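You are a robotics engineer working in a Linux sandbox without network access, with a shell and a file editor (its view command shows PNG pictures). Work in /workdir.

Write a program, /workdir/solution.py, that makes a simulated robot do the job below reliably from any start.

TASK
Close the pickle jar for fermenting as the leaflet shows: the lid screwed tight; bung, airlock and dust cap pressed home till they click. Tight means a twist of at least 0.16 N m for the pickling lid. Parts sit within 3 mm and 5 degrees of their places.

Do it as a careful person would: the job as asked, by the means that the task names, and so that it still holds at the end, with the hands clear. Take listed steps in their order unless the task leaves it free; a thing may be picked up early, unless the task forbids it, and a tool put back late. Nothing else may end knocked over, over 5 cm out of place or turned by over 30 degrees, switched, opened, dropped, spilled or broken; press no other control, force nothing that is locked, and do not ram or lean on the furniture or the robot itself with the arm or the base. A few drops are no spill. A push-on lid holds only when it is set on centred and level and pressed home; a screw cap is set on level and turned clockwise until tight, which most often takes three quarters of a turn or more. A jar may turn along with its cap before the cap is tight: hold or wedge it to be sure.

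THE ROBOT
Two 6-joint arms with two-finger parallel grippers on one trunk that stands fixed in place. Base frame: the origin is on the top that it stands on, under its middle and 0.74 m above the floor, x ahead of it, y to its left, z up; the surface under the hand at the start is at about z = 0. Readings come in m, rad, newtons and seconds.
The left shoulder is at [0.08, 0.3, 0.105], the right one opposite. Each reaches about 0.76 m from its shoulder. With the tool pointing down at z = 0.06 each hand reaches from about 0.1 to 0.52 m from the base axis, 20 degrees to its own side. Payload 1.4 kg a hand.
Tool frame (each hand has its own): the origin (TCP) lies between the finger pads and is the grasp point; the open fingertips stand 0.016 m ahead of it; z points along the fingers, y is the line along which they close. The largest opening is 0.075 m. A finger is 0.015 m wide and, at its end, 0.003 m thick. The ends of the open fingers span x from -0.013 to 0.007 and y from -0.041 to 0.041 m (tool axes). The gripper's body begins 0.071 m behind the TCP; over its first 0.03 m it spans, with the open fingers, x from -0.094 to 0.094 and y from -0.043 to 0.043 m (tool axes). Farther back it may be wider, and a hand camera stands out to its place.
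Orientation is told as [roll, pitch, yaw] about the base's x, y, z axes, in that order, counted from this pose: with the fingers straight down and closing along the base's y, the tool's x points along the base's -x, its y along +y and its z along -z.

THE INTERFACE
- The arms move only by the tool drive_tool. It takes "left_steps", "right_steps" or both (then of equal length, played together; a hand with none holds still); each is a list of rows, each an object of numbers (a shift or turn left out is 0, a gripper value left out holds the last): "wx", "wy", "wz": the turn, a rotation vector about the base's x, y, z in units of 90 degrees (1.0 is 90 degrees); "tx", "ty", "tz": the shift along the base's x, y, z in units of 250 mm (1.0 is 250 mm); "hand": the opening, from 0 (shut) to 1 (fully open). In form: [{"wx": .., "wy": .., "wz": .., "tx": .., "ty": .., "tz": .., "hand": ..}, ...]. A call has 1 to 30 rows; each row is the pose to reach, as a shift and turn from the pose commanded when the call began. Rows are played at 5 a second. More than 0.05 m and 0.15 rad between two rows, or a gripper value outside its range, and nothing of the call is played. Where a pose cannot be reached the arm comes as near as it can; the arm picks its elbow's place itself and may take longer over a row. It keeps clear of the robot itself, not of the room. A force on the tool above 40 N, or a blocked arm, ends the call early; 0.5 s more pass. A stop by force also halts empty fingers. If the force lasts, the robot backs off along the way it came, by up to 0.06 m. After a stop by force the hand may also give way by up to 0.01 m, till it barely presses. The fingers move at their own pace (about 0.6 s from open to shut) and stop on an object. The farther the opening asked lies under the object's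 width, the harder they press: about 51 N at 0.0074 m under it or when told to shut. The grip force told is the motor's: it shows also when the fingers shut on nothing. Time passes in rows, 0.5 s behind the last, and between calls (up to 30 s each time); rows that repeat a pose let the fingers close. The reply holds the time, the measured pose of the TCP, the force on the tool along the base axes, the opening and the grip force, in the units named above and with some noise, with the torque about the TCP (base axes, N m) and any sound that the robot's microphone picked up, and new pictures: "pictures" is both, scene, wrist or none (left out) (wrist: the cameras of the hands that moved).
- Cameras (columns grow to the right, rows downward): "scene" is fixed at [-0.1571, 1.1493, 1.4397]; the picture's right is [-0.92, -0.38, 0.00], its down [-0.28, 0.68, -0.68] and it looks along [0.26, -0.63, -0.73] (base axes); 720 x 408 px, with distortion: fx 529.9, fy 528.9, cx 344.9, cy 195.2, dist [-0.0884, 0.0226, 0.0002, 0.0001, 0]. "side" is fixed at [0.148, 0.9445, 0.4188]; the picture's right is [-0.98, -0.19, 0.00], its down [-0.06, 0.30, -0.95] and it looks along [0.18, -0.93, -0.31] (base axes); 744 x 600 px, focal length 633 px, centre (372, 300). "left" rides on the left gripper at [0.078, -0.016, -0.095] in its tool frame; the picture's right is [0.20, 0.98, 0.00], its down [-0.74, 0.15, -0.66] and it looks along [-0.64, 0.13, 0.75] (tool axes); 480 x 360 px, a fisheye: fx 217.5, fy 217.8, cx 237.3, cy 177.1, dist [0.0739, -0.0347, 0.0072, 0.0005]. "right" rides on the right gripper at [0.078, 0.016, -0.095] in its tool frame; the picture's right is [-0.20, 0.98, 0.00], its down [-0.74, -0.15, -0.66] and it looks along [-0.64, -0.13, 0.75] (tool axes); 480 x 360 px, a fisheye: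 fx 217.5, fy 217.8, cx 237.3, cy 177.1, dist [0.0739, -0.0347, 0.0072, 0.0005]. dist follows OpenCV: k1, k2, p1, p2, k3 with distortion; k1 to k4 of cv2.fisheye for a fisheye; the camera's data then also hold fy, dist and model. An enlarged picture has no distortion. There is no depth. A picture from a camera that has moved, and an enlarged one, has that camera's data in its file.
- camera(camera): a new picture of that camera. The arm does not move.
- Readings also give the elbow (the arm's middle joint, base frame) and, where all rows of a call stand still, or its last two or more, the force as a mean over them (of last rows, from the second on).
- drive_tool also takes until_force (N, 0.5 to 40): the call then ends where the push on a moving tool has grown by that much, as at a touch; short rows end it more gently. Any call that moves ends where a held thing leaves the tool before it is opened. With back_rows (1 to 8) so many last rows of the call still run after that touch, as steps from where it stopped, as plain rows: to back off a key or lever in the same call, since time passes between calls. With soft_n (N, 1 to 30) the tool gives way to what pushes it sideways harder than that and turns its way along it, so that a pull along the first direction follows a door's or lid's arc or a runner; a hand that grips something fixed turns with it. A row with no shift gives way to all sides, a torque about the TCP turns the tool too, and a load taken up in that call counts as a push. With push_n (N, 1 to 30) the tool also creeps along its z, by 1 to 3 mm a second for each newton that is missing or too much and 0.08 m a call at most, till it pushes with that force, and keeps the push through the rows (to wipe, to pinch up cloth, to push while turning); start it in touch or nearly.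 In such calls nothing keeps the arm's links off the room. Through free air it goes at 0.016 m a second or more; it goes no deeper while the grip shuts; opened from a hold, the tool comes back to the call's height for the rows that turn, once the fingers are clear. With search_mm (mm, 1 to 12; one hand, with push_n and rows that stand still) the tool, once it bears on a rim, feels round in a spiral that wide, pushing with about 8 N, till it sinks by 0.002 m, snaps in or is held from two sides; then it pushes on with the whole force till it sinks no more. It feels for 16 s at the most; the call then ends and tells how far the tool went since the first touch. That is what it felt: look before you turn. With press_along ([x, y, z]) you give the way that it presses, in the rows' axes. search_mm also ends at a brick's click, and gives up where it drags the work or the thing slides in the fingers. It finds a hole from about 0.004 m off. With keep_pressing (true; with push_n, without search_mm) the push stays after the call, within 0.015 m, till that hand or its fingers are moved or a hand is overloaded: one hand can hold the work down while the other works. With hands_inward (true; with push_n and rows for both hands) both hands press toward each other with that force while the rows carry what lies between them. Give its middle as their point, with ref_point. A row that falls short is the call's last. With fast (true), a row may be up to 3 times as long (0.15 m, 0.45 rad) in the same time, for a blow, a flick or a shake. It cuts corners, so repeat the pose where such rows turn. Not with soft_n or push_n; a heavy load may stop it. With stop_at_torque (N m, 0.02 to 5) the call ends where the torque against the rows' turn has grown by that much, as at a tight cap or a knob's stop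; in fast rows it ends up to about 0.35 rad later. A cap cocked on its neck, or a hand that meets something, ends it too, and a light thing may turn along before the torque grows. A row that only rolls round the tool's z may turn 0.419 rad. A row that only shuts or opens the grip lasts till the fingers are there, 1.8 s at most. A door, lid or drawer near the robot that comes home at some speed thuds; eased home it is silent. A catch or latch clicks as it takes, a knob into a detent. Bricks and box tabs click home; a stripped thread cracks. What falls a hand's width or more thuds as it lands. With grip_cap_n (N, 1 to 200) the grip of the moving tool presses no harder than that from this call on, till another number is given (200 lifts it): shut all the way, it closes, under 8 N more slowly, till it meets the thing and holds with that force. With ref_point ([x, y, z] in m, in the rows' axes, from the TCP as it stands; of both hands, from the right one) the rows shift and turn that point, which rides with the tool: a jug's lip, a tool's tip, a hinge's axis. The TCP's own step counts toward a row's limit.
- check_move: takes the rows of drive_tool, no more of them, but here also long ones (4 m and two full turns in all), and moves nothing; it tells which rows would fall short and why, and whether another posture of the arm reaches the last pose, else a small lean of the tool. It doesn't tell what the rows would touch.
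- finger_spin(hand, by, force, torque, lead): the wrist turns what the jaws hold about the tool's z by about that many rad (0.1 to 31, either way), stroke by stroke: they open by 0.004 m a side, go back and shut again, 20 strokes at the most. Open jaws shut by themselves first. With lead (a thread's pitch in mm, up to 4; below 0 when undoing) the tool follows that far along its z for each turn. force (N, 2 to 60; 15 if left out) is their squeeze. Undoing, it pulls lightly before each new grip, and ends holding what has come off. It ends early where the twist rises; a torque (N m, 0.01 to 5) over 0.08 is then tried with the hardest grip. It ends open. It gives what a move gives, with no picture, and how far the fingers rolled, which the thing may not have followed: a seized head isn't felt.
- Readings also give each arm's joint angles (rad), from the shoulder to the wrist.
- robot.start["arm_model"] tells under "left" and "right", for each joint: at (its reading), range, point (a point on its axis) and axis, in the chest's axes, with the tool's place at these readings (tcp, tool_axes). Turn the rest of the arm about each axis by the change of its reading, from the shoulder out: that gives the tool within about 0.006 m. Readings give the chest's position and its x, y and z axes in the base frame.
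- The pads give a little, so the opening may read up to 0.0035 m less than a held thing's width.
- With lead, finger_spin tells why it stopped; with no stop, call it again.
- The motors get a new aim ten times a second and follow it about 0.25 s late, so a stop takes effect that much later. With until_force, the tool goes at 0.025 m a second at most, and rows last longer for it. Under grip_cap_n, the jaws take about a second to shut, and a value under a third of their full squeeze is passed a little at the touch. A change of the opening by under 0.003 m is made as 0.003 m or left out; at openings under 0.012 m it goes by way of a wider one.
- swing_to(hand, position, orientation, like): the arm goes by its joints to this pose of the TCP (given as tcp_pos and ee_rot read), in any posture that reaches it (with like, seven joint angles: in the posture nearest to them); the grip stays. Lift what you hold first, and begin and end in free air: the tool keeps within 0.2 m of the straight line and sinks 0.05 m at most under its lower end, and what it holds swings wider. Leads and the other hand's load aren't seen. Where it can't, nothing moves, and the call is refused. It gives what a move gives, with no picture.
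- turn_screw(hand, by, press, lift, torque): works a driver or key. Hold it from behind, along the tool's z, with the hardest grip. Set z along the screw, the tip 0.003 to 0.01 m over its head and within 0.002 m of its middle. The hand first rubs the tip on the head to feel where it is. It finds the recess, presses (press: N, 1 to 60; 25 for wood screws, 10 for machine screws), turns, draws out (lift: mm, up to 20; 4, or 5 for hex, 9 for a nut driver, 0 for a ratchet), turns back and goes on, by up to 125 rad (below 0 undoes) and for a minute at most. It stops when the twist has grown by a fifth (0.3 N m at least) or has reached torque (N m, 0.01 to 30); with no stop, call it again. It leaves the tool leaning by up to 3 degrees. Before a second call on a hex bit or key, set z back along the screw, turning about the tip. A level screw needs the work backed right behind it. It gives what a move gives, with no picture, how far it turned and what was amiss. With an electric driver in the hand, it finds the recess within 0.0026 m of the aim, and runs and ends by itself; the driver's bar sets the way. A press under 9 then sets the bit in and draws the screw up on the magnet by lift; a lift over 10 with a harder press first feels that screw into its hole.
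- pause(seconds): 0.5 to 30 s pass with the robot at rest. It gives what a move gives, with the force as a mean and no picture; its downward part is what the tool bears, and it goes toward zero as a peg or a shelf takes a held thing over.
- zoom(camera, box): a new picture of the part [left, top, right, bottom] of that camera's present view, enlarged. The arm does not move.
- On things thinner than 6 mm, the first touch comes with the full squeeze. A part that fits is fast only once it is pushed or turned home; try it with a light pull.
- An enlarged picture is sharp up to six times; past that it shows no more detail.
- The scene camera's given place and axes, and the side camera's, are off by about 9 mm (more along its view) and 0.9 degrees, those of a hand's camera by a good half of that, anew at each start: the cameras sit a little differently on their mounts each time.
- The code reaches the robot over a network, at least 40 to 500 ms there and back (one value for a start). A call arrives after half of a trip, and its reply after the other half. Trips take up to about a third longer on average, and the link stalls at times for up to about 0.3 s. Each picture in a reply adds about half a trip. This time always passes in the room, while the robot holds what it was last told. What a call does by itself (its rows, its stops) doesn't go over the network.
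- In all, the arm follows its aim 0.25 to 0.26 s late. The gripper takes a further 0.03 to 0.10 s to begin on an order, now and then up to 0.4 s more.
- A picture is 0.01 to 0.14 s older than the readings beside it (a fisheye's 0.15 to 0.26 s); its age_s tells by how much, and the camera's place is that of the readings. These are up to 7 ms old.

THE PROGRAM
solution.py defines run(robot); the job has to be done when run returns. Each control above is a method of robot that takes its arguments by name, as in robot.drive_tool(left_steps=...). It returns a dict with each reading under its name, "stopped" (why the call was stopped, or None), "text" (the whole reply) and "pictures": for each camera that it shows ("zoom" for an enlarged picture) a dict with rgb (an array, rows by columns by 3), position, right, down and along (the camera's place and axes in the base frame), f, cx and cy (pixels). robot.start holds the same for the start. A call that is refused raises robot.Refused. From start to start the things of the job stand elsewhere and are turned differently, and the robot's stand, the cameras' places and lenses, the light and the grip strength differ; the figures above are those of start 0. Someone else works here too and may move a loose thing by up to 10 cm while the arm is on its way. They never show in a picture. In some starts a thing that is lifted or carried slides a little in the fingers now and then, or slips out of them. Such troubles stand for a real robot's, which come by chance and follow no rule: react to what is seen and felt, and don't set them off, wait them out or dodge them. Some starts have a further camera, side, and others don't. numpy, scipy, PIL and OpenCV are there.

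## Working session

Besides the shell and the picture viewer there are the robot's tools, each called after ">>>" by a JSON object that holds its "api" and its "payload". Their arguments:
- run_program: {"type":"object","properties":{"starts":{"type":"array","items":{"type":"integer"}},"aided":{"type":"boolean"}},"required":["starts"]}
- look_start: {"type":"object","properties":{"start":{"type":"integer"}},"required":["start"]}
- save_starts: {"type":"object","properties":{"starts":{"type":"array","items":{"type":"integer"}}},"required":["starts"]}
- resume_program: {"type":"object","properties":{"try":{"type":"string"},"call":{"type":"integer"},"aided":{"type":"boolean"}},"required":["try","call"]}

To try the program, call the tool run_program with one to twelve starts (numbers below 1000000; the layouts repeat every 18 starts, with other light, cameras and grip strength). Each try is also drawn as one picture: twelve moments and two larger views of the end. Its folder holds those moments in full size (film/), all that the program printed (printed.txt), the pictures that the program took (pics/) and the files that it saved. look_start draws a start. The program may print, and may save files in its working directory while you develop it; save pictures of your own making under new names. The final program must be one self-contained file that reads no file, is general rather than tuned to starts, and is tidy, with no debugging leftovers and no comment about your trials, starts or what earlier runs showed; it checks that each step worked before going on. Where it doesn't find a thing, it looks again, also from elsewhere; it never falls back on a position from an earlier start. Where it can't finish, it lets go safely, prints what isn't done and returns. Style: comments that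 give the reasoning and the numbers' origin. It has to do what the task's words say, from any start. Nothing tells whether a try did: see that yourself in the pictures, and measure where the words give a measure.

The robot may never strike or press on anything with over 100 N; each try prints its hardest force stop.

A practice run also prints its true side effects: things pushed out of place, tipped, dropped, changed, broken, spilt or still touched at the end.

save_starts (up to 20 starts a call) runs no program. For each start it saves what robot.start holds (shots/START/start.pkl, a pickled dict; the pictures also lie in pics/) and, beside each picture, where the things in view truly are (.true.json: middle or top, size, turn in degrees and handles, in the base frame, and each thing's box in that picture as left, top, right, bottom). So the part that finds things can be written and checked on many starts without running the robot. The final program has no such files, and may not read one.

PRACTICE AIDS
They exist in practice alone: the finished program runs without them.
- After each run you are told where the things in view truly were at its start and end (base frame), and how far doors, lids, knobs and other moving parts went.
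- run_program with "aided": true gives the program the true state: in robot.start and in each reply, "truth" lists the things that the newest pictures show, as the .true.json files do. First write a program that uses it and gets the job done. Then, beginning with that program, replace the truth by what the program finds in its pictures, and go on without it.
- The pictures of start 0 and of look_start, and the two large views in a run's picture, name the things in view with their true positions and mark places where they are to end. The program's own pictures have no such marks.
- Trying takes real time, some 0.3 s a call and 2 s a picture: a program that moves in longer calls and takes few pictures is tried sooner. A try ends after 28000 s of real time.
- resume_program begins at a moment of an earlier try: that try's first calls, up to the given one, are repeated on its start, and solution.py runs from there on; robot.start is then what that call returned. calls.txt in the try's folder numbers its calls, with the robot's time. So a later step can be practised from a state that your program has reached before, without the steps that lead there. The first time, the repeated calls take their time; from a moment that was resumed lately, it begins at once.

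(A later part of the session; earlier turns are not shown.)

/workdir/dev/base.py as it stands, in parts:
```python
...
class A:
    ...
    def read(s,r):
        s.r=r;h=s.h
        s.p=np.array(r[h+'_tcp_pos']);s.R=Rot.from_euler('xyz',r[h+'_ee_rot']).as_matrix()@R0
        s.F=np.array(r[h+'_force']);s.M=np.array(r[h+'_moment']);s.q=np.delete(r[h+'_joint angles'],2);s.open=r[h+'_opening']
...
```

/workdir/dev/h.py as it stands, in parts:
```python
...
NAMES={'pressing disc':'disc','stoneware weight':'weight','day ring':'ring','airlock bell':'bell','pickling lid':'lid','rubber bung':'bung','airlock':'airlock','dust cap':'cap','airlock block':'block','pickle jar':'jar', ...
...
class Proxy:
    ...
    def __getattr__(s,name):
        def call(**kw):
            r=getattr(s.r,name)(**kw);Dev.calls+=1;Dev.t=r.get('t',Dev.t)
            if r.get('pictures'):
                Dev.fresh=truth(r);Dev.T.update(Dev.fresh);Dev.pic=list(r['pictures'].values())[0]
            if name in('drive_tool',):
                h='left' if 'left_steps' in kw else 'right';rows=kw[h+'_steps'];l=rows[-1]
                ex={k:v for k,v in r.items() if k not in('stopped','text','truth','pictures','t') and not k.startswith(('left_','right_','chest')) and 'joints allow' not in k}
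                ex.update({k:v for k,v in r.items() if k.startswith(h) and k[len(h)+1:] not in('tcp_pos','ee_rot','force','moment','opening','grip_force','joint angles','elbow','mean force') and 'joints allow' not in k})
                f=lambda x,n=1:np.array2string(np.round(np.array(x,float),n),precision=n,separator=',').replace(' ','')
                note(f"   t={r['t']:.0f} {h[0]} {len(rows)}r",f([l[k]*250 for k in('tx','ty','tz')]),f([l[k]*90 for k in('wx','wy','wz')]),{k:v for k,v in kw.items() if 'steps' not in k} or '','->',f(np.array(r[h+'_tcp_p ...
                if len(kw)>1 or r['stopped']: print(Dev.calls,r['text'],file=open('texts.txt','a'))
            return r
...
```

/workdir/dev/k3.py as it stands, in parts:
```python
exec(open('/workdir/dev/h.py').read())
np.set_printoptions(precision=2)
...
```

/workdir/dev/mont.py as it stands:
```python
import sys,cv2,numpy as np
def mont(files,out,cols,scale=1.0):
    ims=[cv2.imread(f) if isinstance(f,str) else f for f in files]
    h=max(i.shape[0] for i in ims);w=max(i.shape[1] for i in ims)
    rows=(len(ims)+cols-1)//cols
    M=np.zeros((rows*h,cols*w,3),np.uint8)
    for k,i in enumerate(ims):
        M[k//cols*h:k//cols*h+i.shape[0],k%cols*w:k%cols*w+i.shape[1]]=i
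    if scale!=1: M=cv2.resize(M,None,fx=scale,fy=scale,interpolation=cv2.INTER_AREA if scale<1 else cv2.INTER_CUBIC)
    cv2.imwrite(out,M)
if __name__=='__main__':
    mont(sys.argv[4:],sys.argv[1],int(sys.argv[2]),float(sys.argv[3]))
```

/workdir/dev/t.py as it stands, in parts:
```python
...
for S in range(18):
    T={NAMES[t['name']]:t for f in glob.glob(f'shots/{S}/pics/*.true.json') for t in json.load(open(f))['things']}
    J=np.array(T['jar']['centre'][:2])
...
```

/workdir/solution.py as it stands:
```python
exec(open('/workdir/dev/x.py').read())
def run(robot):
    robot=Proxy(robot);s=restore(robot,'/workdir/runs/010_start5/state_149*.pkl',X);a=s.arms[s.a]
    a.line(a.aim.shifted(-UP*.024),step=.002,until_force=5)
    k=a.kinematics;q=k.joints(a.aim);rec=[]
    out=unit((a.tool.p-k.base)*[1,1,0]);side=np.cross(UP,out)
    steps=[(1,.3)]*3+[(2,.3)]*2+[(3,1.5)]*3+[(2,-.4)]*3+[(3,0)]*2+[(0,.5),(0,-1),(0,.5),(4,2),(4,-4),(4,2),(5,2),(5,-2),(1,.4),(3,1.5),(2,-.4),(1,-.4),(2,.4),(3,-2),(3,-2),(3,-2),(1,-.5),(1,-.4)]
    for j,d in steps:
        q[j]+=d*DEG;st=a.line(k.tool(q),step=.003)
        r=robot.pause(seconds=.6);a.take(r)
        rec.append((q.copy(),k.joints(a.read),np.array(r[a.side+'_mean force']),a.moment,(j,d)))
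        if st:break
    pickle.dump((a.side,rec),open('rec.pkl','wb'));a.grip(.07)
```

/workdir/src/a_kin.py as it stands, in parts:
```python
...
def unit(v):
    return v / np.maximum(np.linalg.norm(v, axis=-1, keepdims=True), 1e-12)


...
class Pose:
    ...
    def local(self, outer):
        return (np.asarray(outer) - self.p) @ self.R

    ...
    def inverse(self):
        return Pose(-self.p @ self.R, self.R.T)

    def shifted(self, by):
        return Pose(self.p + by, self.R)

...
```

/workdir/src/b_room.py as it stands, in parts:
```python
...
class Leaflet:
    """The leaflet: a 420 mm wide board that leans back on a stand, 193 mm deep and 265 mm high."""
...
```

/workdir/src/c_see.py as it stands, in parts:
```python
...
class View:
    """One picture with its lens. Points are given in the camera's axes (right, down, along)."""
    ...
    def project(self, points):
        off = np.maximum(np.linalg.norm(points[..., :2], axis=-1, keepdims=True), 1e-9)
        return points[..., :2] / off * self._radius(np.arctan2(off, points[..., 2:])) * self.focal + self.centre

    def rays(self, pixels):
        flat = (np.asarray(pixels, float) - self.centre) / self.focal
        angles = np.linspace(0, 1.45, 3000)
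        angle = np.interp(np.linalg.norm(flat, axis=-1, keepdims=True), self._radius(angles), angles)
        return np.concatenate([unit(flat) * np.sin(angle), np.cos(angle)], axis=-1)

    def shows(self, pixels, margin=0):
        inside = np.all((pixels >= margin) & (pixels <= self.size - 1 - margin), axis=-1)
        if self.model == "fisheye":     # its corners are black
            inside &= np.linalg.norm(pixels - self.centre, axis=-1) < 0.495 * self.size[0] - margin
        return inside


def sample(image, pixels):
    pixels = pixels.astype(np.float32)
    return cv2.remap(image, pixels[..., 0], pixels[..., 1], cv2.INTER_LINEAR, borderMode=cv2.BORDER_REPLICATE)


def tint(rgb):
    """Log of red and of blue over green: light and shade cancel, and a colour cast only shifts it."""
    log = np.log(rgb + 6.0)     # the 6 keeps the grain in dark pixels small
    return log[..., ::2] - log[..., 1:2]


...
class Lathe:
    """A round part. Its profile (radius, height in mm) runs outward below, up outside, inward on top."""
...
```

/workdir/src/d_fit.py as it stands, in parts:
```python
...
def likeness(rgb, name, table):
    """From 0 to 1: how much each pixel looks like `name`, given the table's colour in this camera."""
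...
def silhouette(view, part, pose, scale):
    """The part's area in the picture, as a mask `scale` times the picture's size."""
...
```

View /workdir/dev/m1.png

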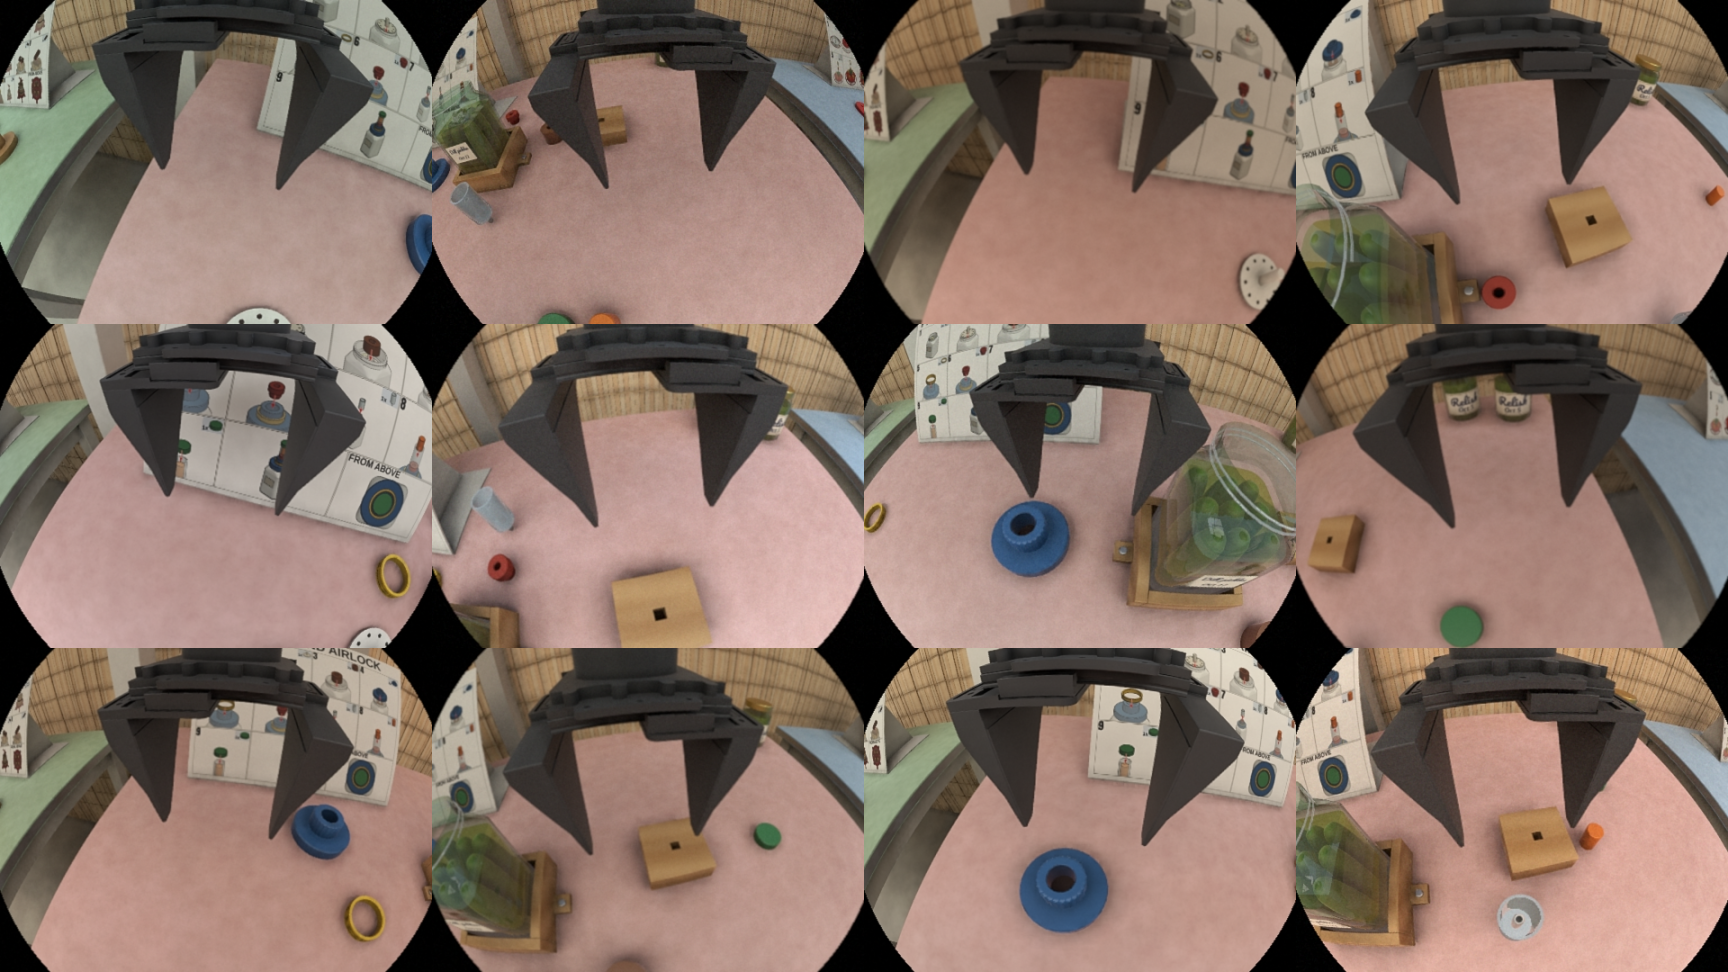

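```bash
cd /workdir && cat > src/f_spot.py <<'E'
# --------------------------------------------------------------------------------------
# Spotting things in a wide picture
# --------------------------------------------------------------------------------------

# Round stand-ins for the square things, good enough to tell their blobs by.
SHAPES = {**PARTS, "jar": Lathe("pickles", [(0, 40), (50, 40), (50, 122), (0, 122)]),
          "block": Lathe("wood", [(0, 0), (47, 0), (47, 28), (0, 28)])}


def hull_of(pixels):
    hull = cv2.convexHull(pixels.reshape(-1, 2).astype(np.float32))
    moments = cv2.moments(hull)
    return hull, moments["m00"], np.array([moments["m10"], moments["m01"]]) / max(moments["m00"], 1e-9)


def spot(view, camera, name):
    """Blobs that have a thing's colour, and its outline if it stood on the table: (score, pose), best first."""
    shape = SHAPES[name]
    mask = (likeness(view.smooth, shape.name, view.table) > 0.5).astype(np.uint8)
    mask = cv2.morphologyEx(mask, cv2.MORPH_CLOSE, np.ones((3, 3)))
    if name != "ring":      # the blurred edges of other things make thin lines of almost any colour
        mask = cv2.morphologyEx(mask, cv2.MORPH_OPEN, np.ones((3, 3)))
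    table = likeness(view.smooth, "table", view.table)
    found = []
    for contour in cv2.findContours(mask, cv2.RETR_EXTERNAL, cv2.CHAIN_APPROX_NONE)[0]:
        blob, area, centre = hull_of(contour + 0.5 * np.array([[1, 0], [-1, 0], [0, 1], [0, -1]]))
        pixel = centre
        for _ in range(2 if area > 40 else 0):
            ray = camera.R @ view.rays(pixel)
            foot = camera.p + ray * (camera.p[2] - shape.middle[2]) / max(-ray[2], 0.05) - shape.middle
            outline, expected, middle = hull_of(view.project(camera.local(shape.outline(ORIGIN.shifted(foot), 16))))
            pixel = pixel + centre - middle
        if area <= 40 or np.linalg.norm(foot - camera.p) > 0.75:
            continue
        common = cv2.intersectConvexConvex(blob, outline + np.float32(centre - middle))[0]
        around = blob + 5 * unit(blob - centre)
        # The leaflet's drawings have the right colours too, but paper around them.
        score = common / (area + expected - common) * min(1, 0.3 + 1.4 * sample(table, around).mean())
        found.append((score * (1 if view.shows(blob, 1).all() else 0.75), ORIGIN.shifted(foot)))
    return sorted(found, key=lambda blob: -blob[0])
E
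sed -n 1,28p dev/base.py | grep -n "def save" -A4 | cut -c1-250
cat > dev/s1.py <<'E'
exec(open('/workdir/dev/h.py').read())
D=[]
for S in range(18):
    s=pickle.load(open(f'shots/{S}/start.pkl','rb'))
    T={NAMES[t['name']]:t for f in glob.glob(f'shots/{S}/pics/*.true.json') for t in json.load(open(f))['things']}
    for h in HANDS: D.append((f'{S}{h}',s['pictures'][h],T))
for f in sorted(glob.glob('runs/005*/survey*.pkl')):
    d=pickle.load(open(f,'rb'));D.append((f[14:],d['pic'],d['T']))
res={n:([],[]) for n in SHAPES};ims=[]
for tag,p,T in D:
    v=View(p);im=p['rgb'][::-1,::-1,::-1].copy()
    for n in SHAPES:
        for sc,po in spot(v,v.told,n)[:2]:
            if sc<.4 or n not in T: continue
            e=np.linalg.norm(po.p[:2]-T[n]['centre'][:2]);res[n][int(e>.07)].append((int(sc*100),int(e*1e3)))
            px=v.size-1-v.project(v.told.local(po.p));cv2.putText(im,f'{n[:4]}{int(sc*100)}',(int(px[0])-20,int(px[1])+22),0,.45,(0,0,255) if e>.07 else (0,0,0),1)
    ims.append(im)
for n in res: print(n,'\n  true',sorted(res[n][0]),'\n  false',sorted(s for s,e in res[n][1]))
mont(ims[36:52],'dev/m1.png',4)
E
python dev/s1.py | tr -d ' '
```

```text
disc
true[(48,13),(53,6),(68,14),(69,15),(70,34),(71,14),(85,16),(85,36),(87,10),(88,5),(88,20),(90,14),(92,3),(93,17),(94,10),(94,12),(97,3),(97,18)]
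false[40,41,69,78]
weight
true[(48,22),(56,30),(77,4),(86,19),(88,18),(89,18),(90,46),(93,9),(94,11),(95,8),(95,8),(95,12),(95,13),(95,21),(96,11)]
false[]
lid
true[(51,26),(54,8),(55,9),(56,14),(63,25),(69,25),(82,51),(89,17),(90,1),(90,7),(91,12),(92,10),(92,14),(93,7),(93,19),(94,9),(94,31),(97,6),(97,17),(98,12)]
false[40]
ring
true[(47,12),(53,35),(56,29),(56,31),(65,13),(67,17),(72,5),(72,30),(73,8),(78,31),(81,23),(81,23),(82,23),(86,21),(92,6),(93,8),(93,11),(93,18),(94,24),(95,21),(97,12)]
false[]
bung
true[(56,14),(65,21),(71,6),(75,37),(76,39),(82,16),(82,25),(83,3),(84,23),(85,16),(86,9),(87,17),(89,12),(91,18),(93,12),(94,2),(94,4),(94,6),(95,27),(96,3),(96,9)]
false[]
airlock
true[(43,48),(52,16),(57,12),(79,32),(80,24),(80,27),(81,21),(84,23),(90,4),(90,26),(92,17),(92,30),(93,24),(94,9),(94,10),(94,23),(95,5),(96,1)]
false[44]
bell
true[(45,27),(56,14),(57,4),(66,12),(66,13),(68,10),(70,10),(71,11),(73,9),(74,6),(75,13),(75,43),(78,4)]
false[]
cap
true[(44,6),(50,3),(67,26),(71,5),(83,14),(84,6),(94,2),(94,6),(94,11),(94,20),(95,10),(95,16),(95,16),(96,7),(96,8),(96,9),(96,15),(96,19),(96,21),(97,3)]
false[]
jar
true[(40,28),(53,26),(54,19),(57,15),(64,34)]
false[77]
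block
true[(45,36),(52,20),(57,15),(60,4),(74,11),(74,13),(78,2),(78,17),(79,2),(80,15),(80,22),(81,4),(81,4),(81,8),(81,9),(81,16),(82,3),(82,4),(82,4),(82,5),(82,9),(82,14),(82,17),(84,6),(84,44),(85,22)]
false[42,43,44,44,46,46,46,46,46,46,47,47,48,49,49,49,51,53,55,56,57,58,58,58,64,65,70]
```

View /workdir/dev/m1.png

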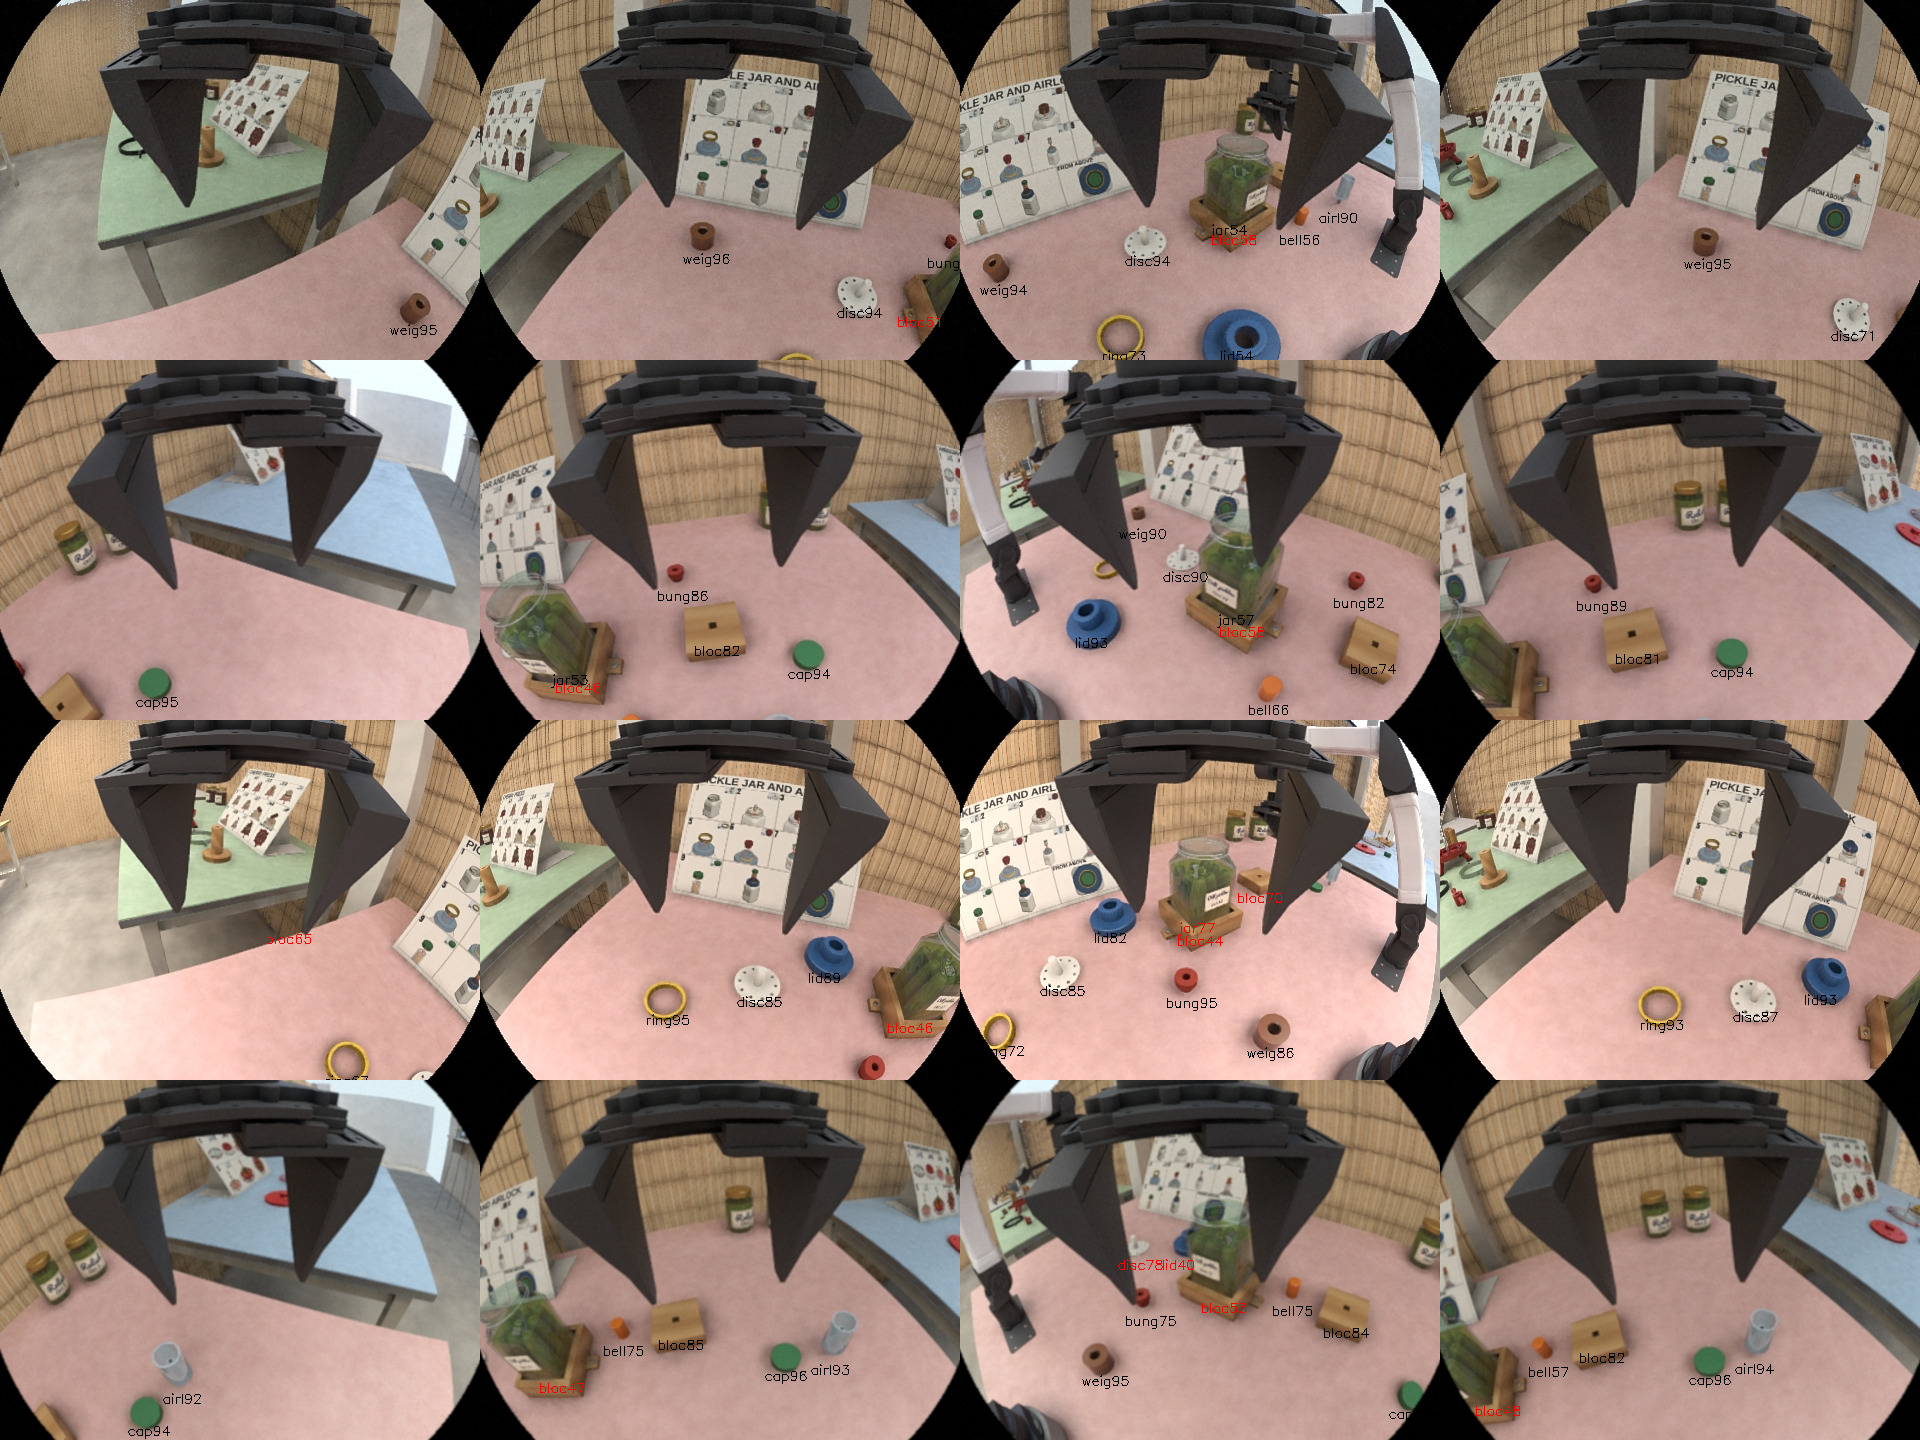

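```bash
cd /workdir && ls runs/007_start0/o/*.jpg | tr '\n' ' ' | sed 's#runs/007_start0/o/##g'; cat runs/007_start0/solution.py; R=runs/010_start5/o; python dev/mont.py dev/m1.png 4 1 $R/{149_bung,164_airlock_near,166_airlock_near,171_airlock_held,177_airlock,181_airlock,192_airlock,203_bell_held,213_bell,219_bell,222_bell,244_cap}.jpg
```

```text
001_mount.jpg 002_mount.jpg 006_lid_hover.jpg 009_lid_near.jpg 012_lid_near.jpg 015_lid_held.jpg 017_lid_held.jpg 019_jar.jpg 021_jar.jpg 025_jar.jpg 027_jar.jpg 030_lid.jpg 034_lid0.jpg 038_lid20.jpg 042_lid40.jpg 046_lid60.jpg 050_lid40.jpg 054_lid20.jpg 058_lid0.jpg 062_lid-20.jpg 066_lid-40.jpg 069_lid-60.jpg 071_lid-40.jpg 075_lid0.jpg exec(open('/workdir/dev/x.py').read())
def run(robot):
    robot=Proxy(robot);s=X(robot);n='lid';L=PARTS[n]
    a=s.pick(n,35);keep(s,n+'_picked')
    jar=s.bring(a,.195)
    jar=s.both(a,JAR,jar,.163,.025,6*DEG,'jar',.06,5*DEG)
    for z in (.175,.167):
        a.reach(s.upright(a,jar.p+UP*z),step=.005);jar=s.both(a,JAR,jar,.163,.005,2*DEG,'jar',.06,2*DEG)
    keep(s,'lid_over')
    a.line(a.aim.shifted(-UP*.025),step=.002,until_force=5)
    jar=s.both(a,JAR,jar,.163,.005,2*DEG,'jar',.06,2*DEG)
    a.line(a.aim)
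    grasp=a.held;place=a.tool@a.held
    a.grip(.075);a.part=None
    place=s.both(a,L,place,.042,.005,2*DEG,'lid');note(tr('lid','jar'))
    keep(s,'lid_set')
    base=a.tool;c=place.p.copy()
    for h in (0,20,40,60,40,20,0,-20,-40,-60,-40,0):
        T=base.shifted(place.p-c).turned(rot_z(h*DEG),place.p)
        if a.kinematics.joints(a.reading_for(T),.03) is None: note('no',h);continue
        a.reach(T);place=s.both(a,L,place,.042,.005,2*DEG,f'lid{h}');note('HEAD',h,place.p/MM,rotvec_of(a.twist)/DEG,a.q)
```

View /workdir/dev/m1.png

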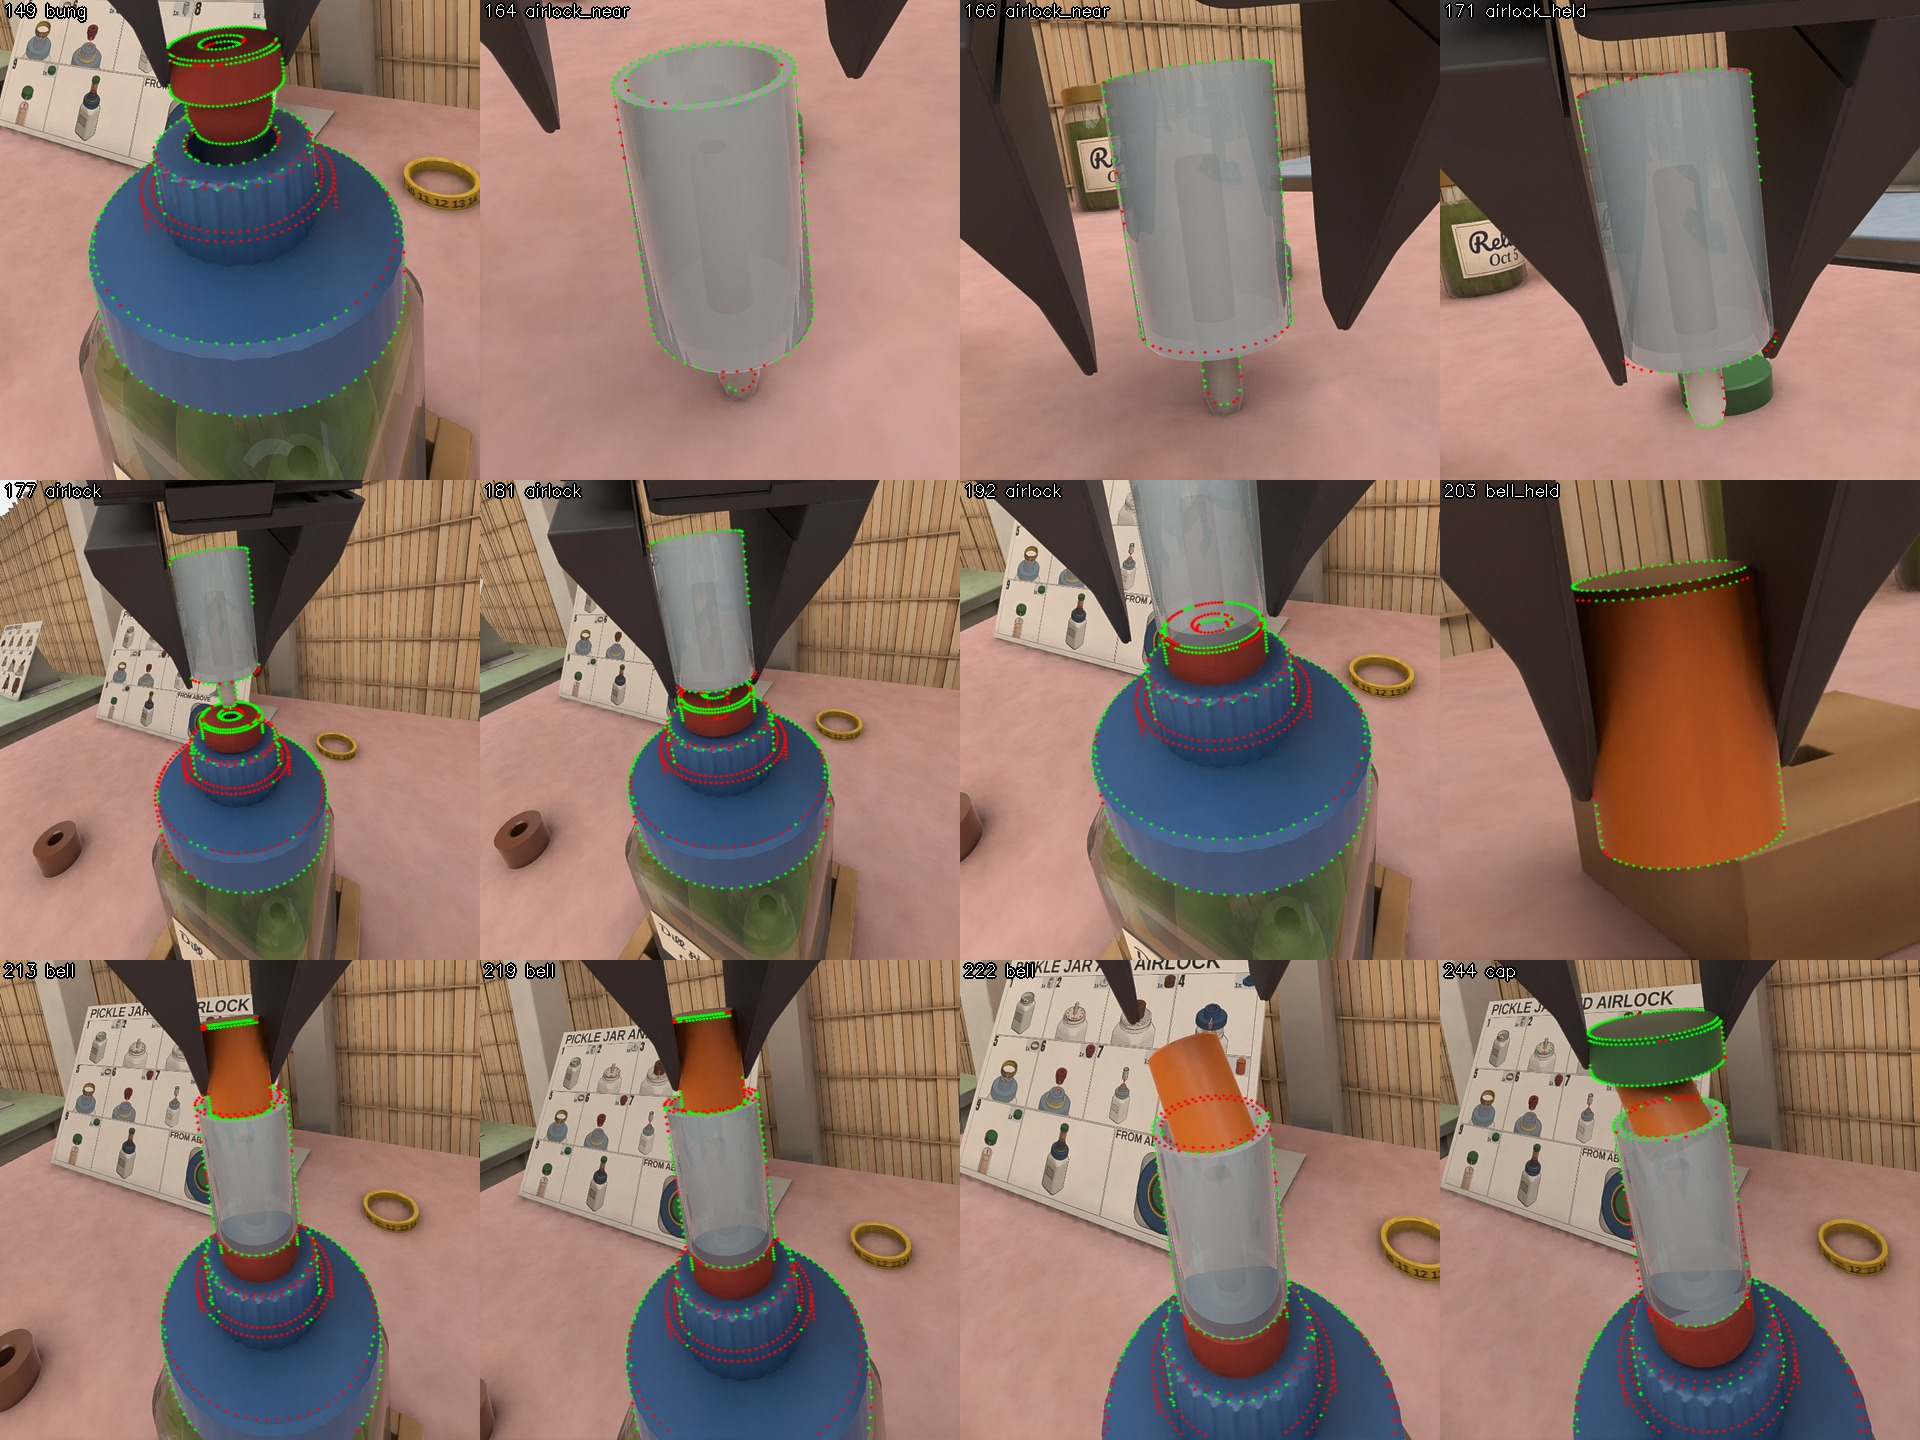

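```bash
cd /workdir && cat runs/008_start0/solution.py; echo; cat runs/006_start4/solution.py; sed -n '/STATE lid_over/,$p' runs/008_start4/log.txt | cut -c1-215 | grep -v "^\[[0-9]*\] held\|REL" | tail -42; ls runs/006_start4/o/*.jpg | sed 's#.*/##' | tr '\n' ' '
```

```text
exec(open('/workdir/dev/x.py').read())
def run(robot):
    robot=Proxy(robot);s=X(robot);n='lid';L=PARTS[n];G['lid']=(31,149,48)
    a=s.pick(n,35)
    jar=s.bring(a,.195)
    jar=s.both(a,JAR,jar,.163,.025,6*DEG,'jar',.06,5*DEG)
    for z in (.175,.167):
        a.reach(s.upright(a,jar.p+UP*z),step=.005);jar=s.both(a,JAR,jar,.163,.005,2*DEG,'jar',.06,2*DEG)
    a.reach(s.upright(a,jar.p+UP*.1555),step=.003)
    place=a.tool@a.held;grasp=Pose(a.tool.p-place.p,a.tool.R)
    a.grip(.062);a.part=None
    for stroke in range(7):
        keep(s,f'stroke{stroke}')
        at=lambda h:a.reading_for(grasp.shifted(place.p).turned(rot_z(h*DEG),place.p))
        h0=0 if stroke==0 else -40
        a.drive([at(h) for h in list(np.arange(h0,40,6))+[40,40]])
        place=s.both(a,L,place,.042,.005,2*DEG,'lid');note('STROKE',stroke,tr('lid','jar'))
        a.line(at(40));a.grip(0,25)
        for h in (40,0):
            st=a.drive([at(x) for x in np.arange(h-5,h-41,-5)],stop_at_torque=.35)
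            a.glance();note('   TURN',tr('lid','jar'))
            if st: break
        a.grip(.062)
        if st: break
    a.line(a.aim.shifted(UP*.04));a.glance();note('END',tr('lid','jar'))

exec(open('/workdir/dev/x.py').read())
def run(robot):
    robot=Proxy(robot);s=X(robot)
    for n,want in (('disc',25),('weight',25)):
        a=s.pick(n,want);keep(s,n+'_picked')
        jar=s.bring(a,.195)
        jar=s.both(a,JAR,jar,.163,.025,6*DEG,'jar',.06,5*DEG)
        for z in (.175,.168,.168,.150,.135,.126 if n=='weight' else .121):
            a.reach(s.upright(a,jar.p+UP*z),step=.005);jar=s.both(a,JAR,jar,.163,.005,2*DEG,'jar',.06,2*DEG)
        a.grip(a.opening+.008);a.part=None
        jar=s.both(a,JAR,jar,.163,.005,2*DEG,'jar',.1,2*DEG);note(tr('disc','weight'))
        a.line(a.aim.shifted(UP*.06),step=.01)
        jar=s.both(a,JAR,jar,.163,.008,2*DEG,'jar',.1,2*DEG);note(tr('disc','weight'))
        keep(s,n+'_done')
001_mount.jpg 002_mount.jpg 007_disc_hover.jpg 012_disc_near.jpg 015_disc_near.jpg 021_disc_held.jpg 023_disc_held.jpg 025_jar.jpg 030_jar.jpg 035_jar.jpg 040_jar.jpg 045_jar.jpg 050_jar.jpg 055_jar.jpg 057_jar.jpg 059_jar.jpg 062_weight_hover.jpg 065_weight_near.jpg 068_weight_near.jpg 072_weight_held.jpg 074_weight_held.jpg 076_jar.jpg 081_jar.jpg 086_jar.jpg 091_jar.jpg 096_jar.jpg 101_jar.jpg 106_jar.jpg 108_jar.jpg 110_jar.jpg 
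```

```bash
cd /workdir && sed -n '/STATE stroke4/,$p' runs/008_start0/log.txt | cut -c1-330 ; R=runs/006_start4/o; python dev/mont.py dev/m1.png 4 .9 $R/{025_jar,040_jar,055_jar,059_jar,076_jar,091_jar,106_jar,110_jar}.jpg
```

```text
[67] STATE stroke4
[68]    t=104 r 16r [1.3,-8.6,0.5] [-2.6,-3.1,79.9]  -> [346.6,-71.9,207.8] F [-0.4,-0.8,-0.8] M [0.05,-0.01,0.] o 61.1 0.0  
[69] lid sup 0.594 245 moved [-0.239 -1.179  0.004] 0.033 at [345.058 -73.712 148.765] axis [-0.004 -0.021] off [-0.   0.2  0.1  2.1  0.6 -4.1]
[69] STROKE 4 <lid [  0   0 172] tilt 0 yaw -159.0> <jar [350 -70  86] tilt 0 yaw -90.0>
[70]    t=106 r 2r [-0.,-0.2,-1.2] [0.,-0.,0.]  -> [346.,-72.2,206.4] F [-0.6,0.9,0.6] M [-0.01,0.01,-0.04] o 61.1 0.0  
[71]    t=108 r 3r [0.,0.,0.] [0.,0.,0.] {'grip_cap_n': 25} -> [345.9,-71.7,206.9] F [0.3,-0.5,-0.3] M [-0.01,0.,-0.03] o 46.5 22.9  
[72]    t=110 r 8r [-2.1,4.2,1.2] [1.4,1.4,-39.8] {'stop_at_torque': 0.35} -> [345.,-69.,208.2] F [0.2,1.5,2.8] M [-0.25,-0.15,0.04] o 46.5 22.5  
[73]    TURN <lid [  0   0 172] tilt 0 yaw 162.0> <jar [350 -70  86] tilt 0 yaw -90.0>
[74]    t=113 r 8r [0.7,4.4,-1.7] [1.3,1.8,-40.] {'stop_at_torque': 0.35} -> [344.9,-65.5,206.4] F [-0.5,-2.6,1.3] M [-0.15,-0.01,0.04] o 46.5 22.6  
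[75]    TURN <lid [  0   0 171] tilt 0 yaw 121.0> <jar [350 -70  86] tilt 0 yaw -90.0>
[76]    t=115 r 3r [0.,0.,0.] [0.,0.,0.] {'grip_cap_n': 200} -> [344.9,-64.4,205.3] F [-0.1,-1.9,-0.9] M [-0.01,0.,-0.04] o 61.6 0.1  
[76] STATE stroke5
[77]    t=119 r 16r [1.3,-8.6,0.5] [-2.6,-3.2,79.9]  -> [346.1,-72.1,206.6] F [-1.2,-0.7,-0.1] M [-0.04,-0.01,0.02] o 61.6 0.0  
[78] lid sup 0.593 246 moved [-0.21  -1.057  0.255] 0.041 at [345.165 -73.634 147.672] axis [ 0.024 -0.007] off [-0.   0.2  0.1  2.1  0.6 -4.1]
[78] STROKE 5 <lid [  0   0 171] tilt 0 yaw 121.0> <jar [350 -70  86] tilt 0 yaw -90.0>
[79]    t=121 r 2r [0.1,0.1,-1.1] [0.,0.,-0.]  -> [346.1,-72.2,206.3] F [0.5,0.7,-0.2] M [-0.02,0.05,-0.01] o 61.6 0.1  
[80]    t=123 r 3r [0.,0.,0.] [0.,0.,0.] {'grip_cap_n': 25} -> [346.4,-71.4,205.4] F [1.2,-0.3,0.4] M [0.03,0.09,0.04] o 45.2 25.4  
[81]    t=126 r 8r [-2.1,4.2,1.2] [1.4,1.4,-39.8] {'stop_at_torque': 0.35} -> [345.1,-68.,206.8] F [-0.3,-2.6,-0.3] M [0.18,0.12,0.23] o 45.2 25.4  
[82]    TURN <lid [  0   0 170] tilt 0 yaw 82.0> <jar [350 -70  86] tilt 0 yaw -90.0>
[83]    t=128 r 8r [0.7,4.4,-1.7] [1.3,1.8,-40.] {'stop_at_torque': 0.35} -> [346.6,-66.5,206.2] F [1.1,0.8,1.1] M [-0.01,0.02,-0.2] o 45.2 24.9 stopped in row 5 (right hand): the torque grew by the amount asked; the commanded pose is now the measured one {'stopped in row 5 (right hand)': 'the torque grew by the amount asked; th
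[84]    TURN <lid [  0   0 170] tilt 0 yaw 68.0> <jar [350 -70  86] tilt 0 yaw -91.0>
[85]    t=130 r 3r [0.,0.,0.] [0.,0.,0.] {'grip_cap_n': 200} -> [346.2,-66.5,206.] F [1.,-0.2,0.4] M [-0.01,-0.01,-0.03] o 61.4 0.0  
[86]    t=131 r 4r [0.,0.,40.] [0.,0.,0.]  -> [345.6,-66.9,245.9] F [-1.1,-0.8,-1.3] M [-0.01,-0.02,0.01] o 61.4 0.0  
[87] END <lid [  0   0 170] tilt 0 yaw 68.0> <jar [350 -70  86] tilt 0 yaw -91.0>
```

View /workdir/dev/m1.png

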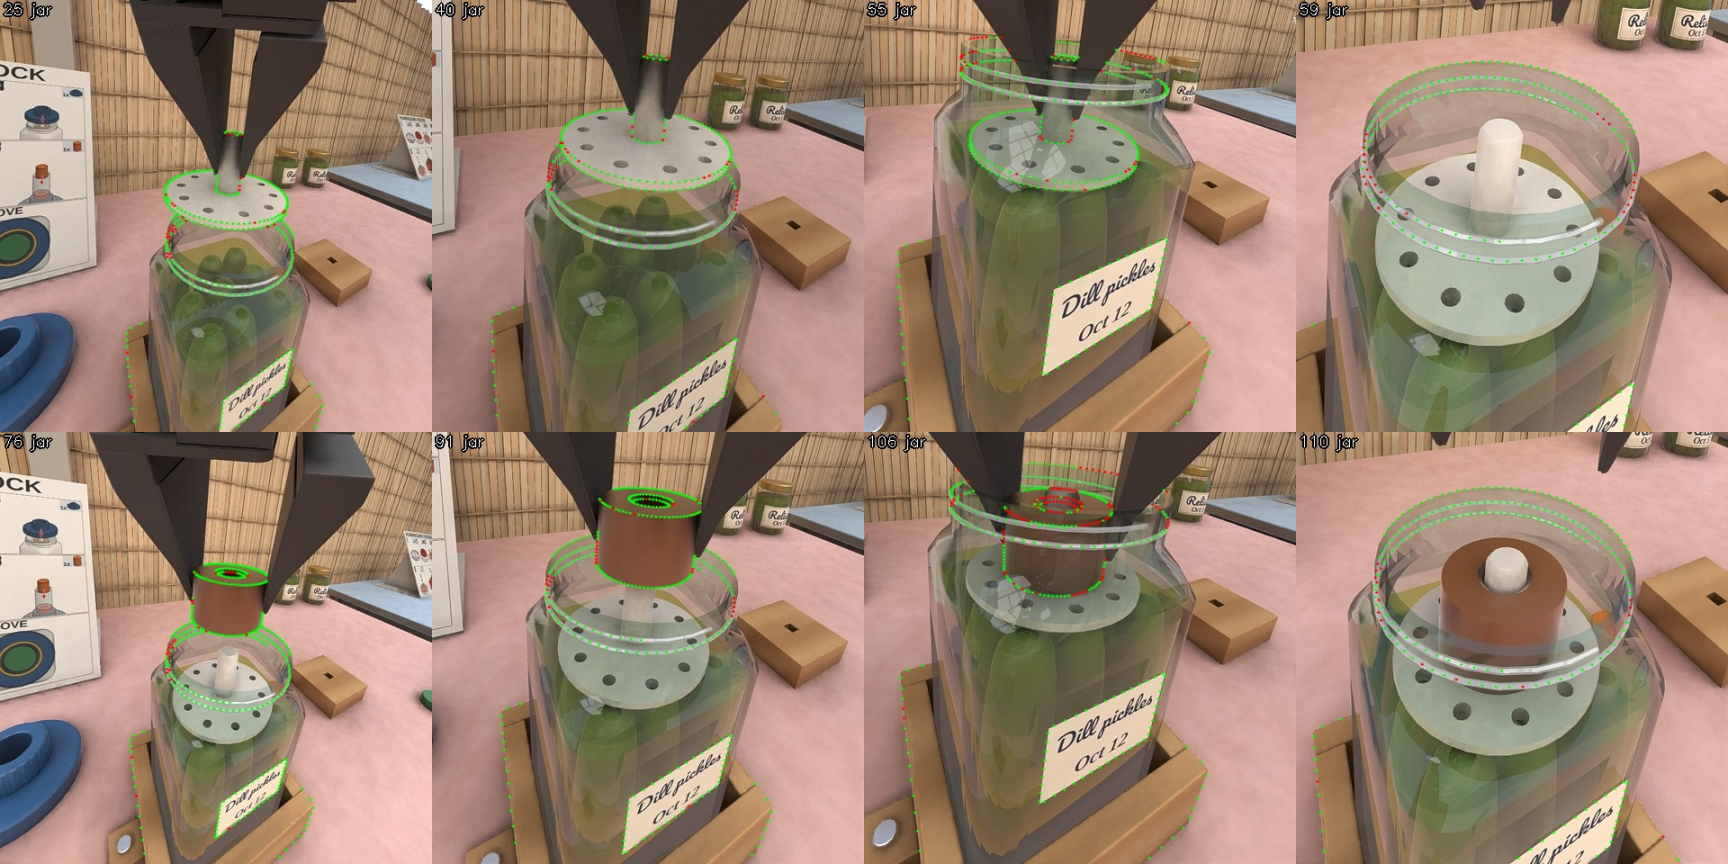

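```bash
cd /workdir && cat > dev/s2.py <<'E'
exec(open('/workdir/dev/s1.py').read().split('res=')[0])
SH={**SHAPES,'can':Lathe('x',[(0,5),(30,5),(30,25),(0,25)]),'jar':Lathe('x',[(0,60),(36,60),(36,110),(0,110)])}
acc={n:[] for n in SH};acc['paper']=[]
for tag,p,T in D:
    v=View(p);t=tint(v.smooth)-tint(v.table);lv=v.smooth.mean(2)/v.table.mean()
    ok=(lv>.25)&(likeness(v.smooth,'table',v.table)<.3)&((likeness(v.smooth,'finger',v.table)<.9))
    for n in ('jar','bell','can'):
        if n not in T: continue
        c=spot(v,v.told,n) if n=='bell' else [(1,ORIGIN.shifted([*T[n]['centre'][:2],0]))]
        if not c or c[0][0]<.55 or np.linalg.norm(c[0][1].p-v.told.p)>.65: continue
        m=(silhouette(v,SH[n],v.told.inverse()@c[0][1],1)>0)&ok
        if m.sum()>100: acc[n].append(np.c_[t[m],lv[m]][np.random.randint(m.sum(),size=200)])
    h=np.radians(T['leaflet']['yaw']+90);L=Leaflet(np.array(T['leaflet']['centre'][:2])-.0965*np.array([np.cos(h),np.sin(h)]),h)
    px=v.project(v.told.local(L.frame.out(np.linspace([.03,-.18,.053],[.03,.18,.053],60))));px=px[v.shows(px)].astype(int)
    px=px[lv[px[:,1],px[:,0]]>.5];acc['paper'].append(np.c_[t[px[:,1],px[:,0]],lv[px[:,1],px[:,0]]])
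ims=[]
for n in('jar','bell','can','paper'):
    A=np.vstack(acc[n]);print(n,np.percentile(A,[10,30,50,70,90],axis=0).T.round(2).tolist())
    im=np.full((400,400,3),255,'u1')
    for k in range(0,400,50): im[k]=200;im[:,k]=200
    for r,b,l in A: cv2.circle(im,(int(200+r*200),int(100-b*200)),1,(0,0,0))
    ims.append(im)
mont(ims,'dev/m1.png',4)
E
python dev/s2.py
```

```text
jar [[-0.34, -0.27, -0.22, -0.16, -0.11], [-0.42, -0.35, -0.29, -0.22, -0.1], [0.35, 0.39, 0.42, 0.46, 0.59]]
bell [[0.19, 0.31, 0.36, 0.4, 0.47], [-0.71, -0.63, -0.54, -0.36, -0.16], [0.45, 0.53, 0.64, 0.72, 0.79]]
can [[-0.12, -0.11, -0.1, -0.09, -0.04], [-0.26, -0.15, -0.11, -0.08, -0.03], [0.36, 0.49, 0.65, 0.78, 0.88]]
paper [[-0.2, -0.17, -0.16, -0.16, -0.16], [-0.04, -0.02, -0.02, -0.01, -0.0], [0.74, 1.02, 1.06, 1.1, 1.14]]
```

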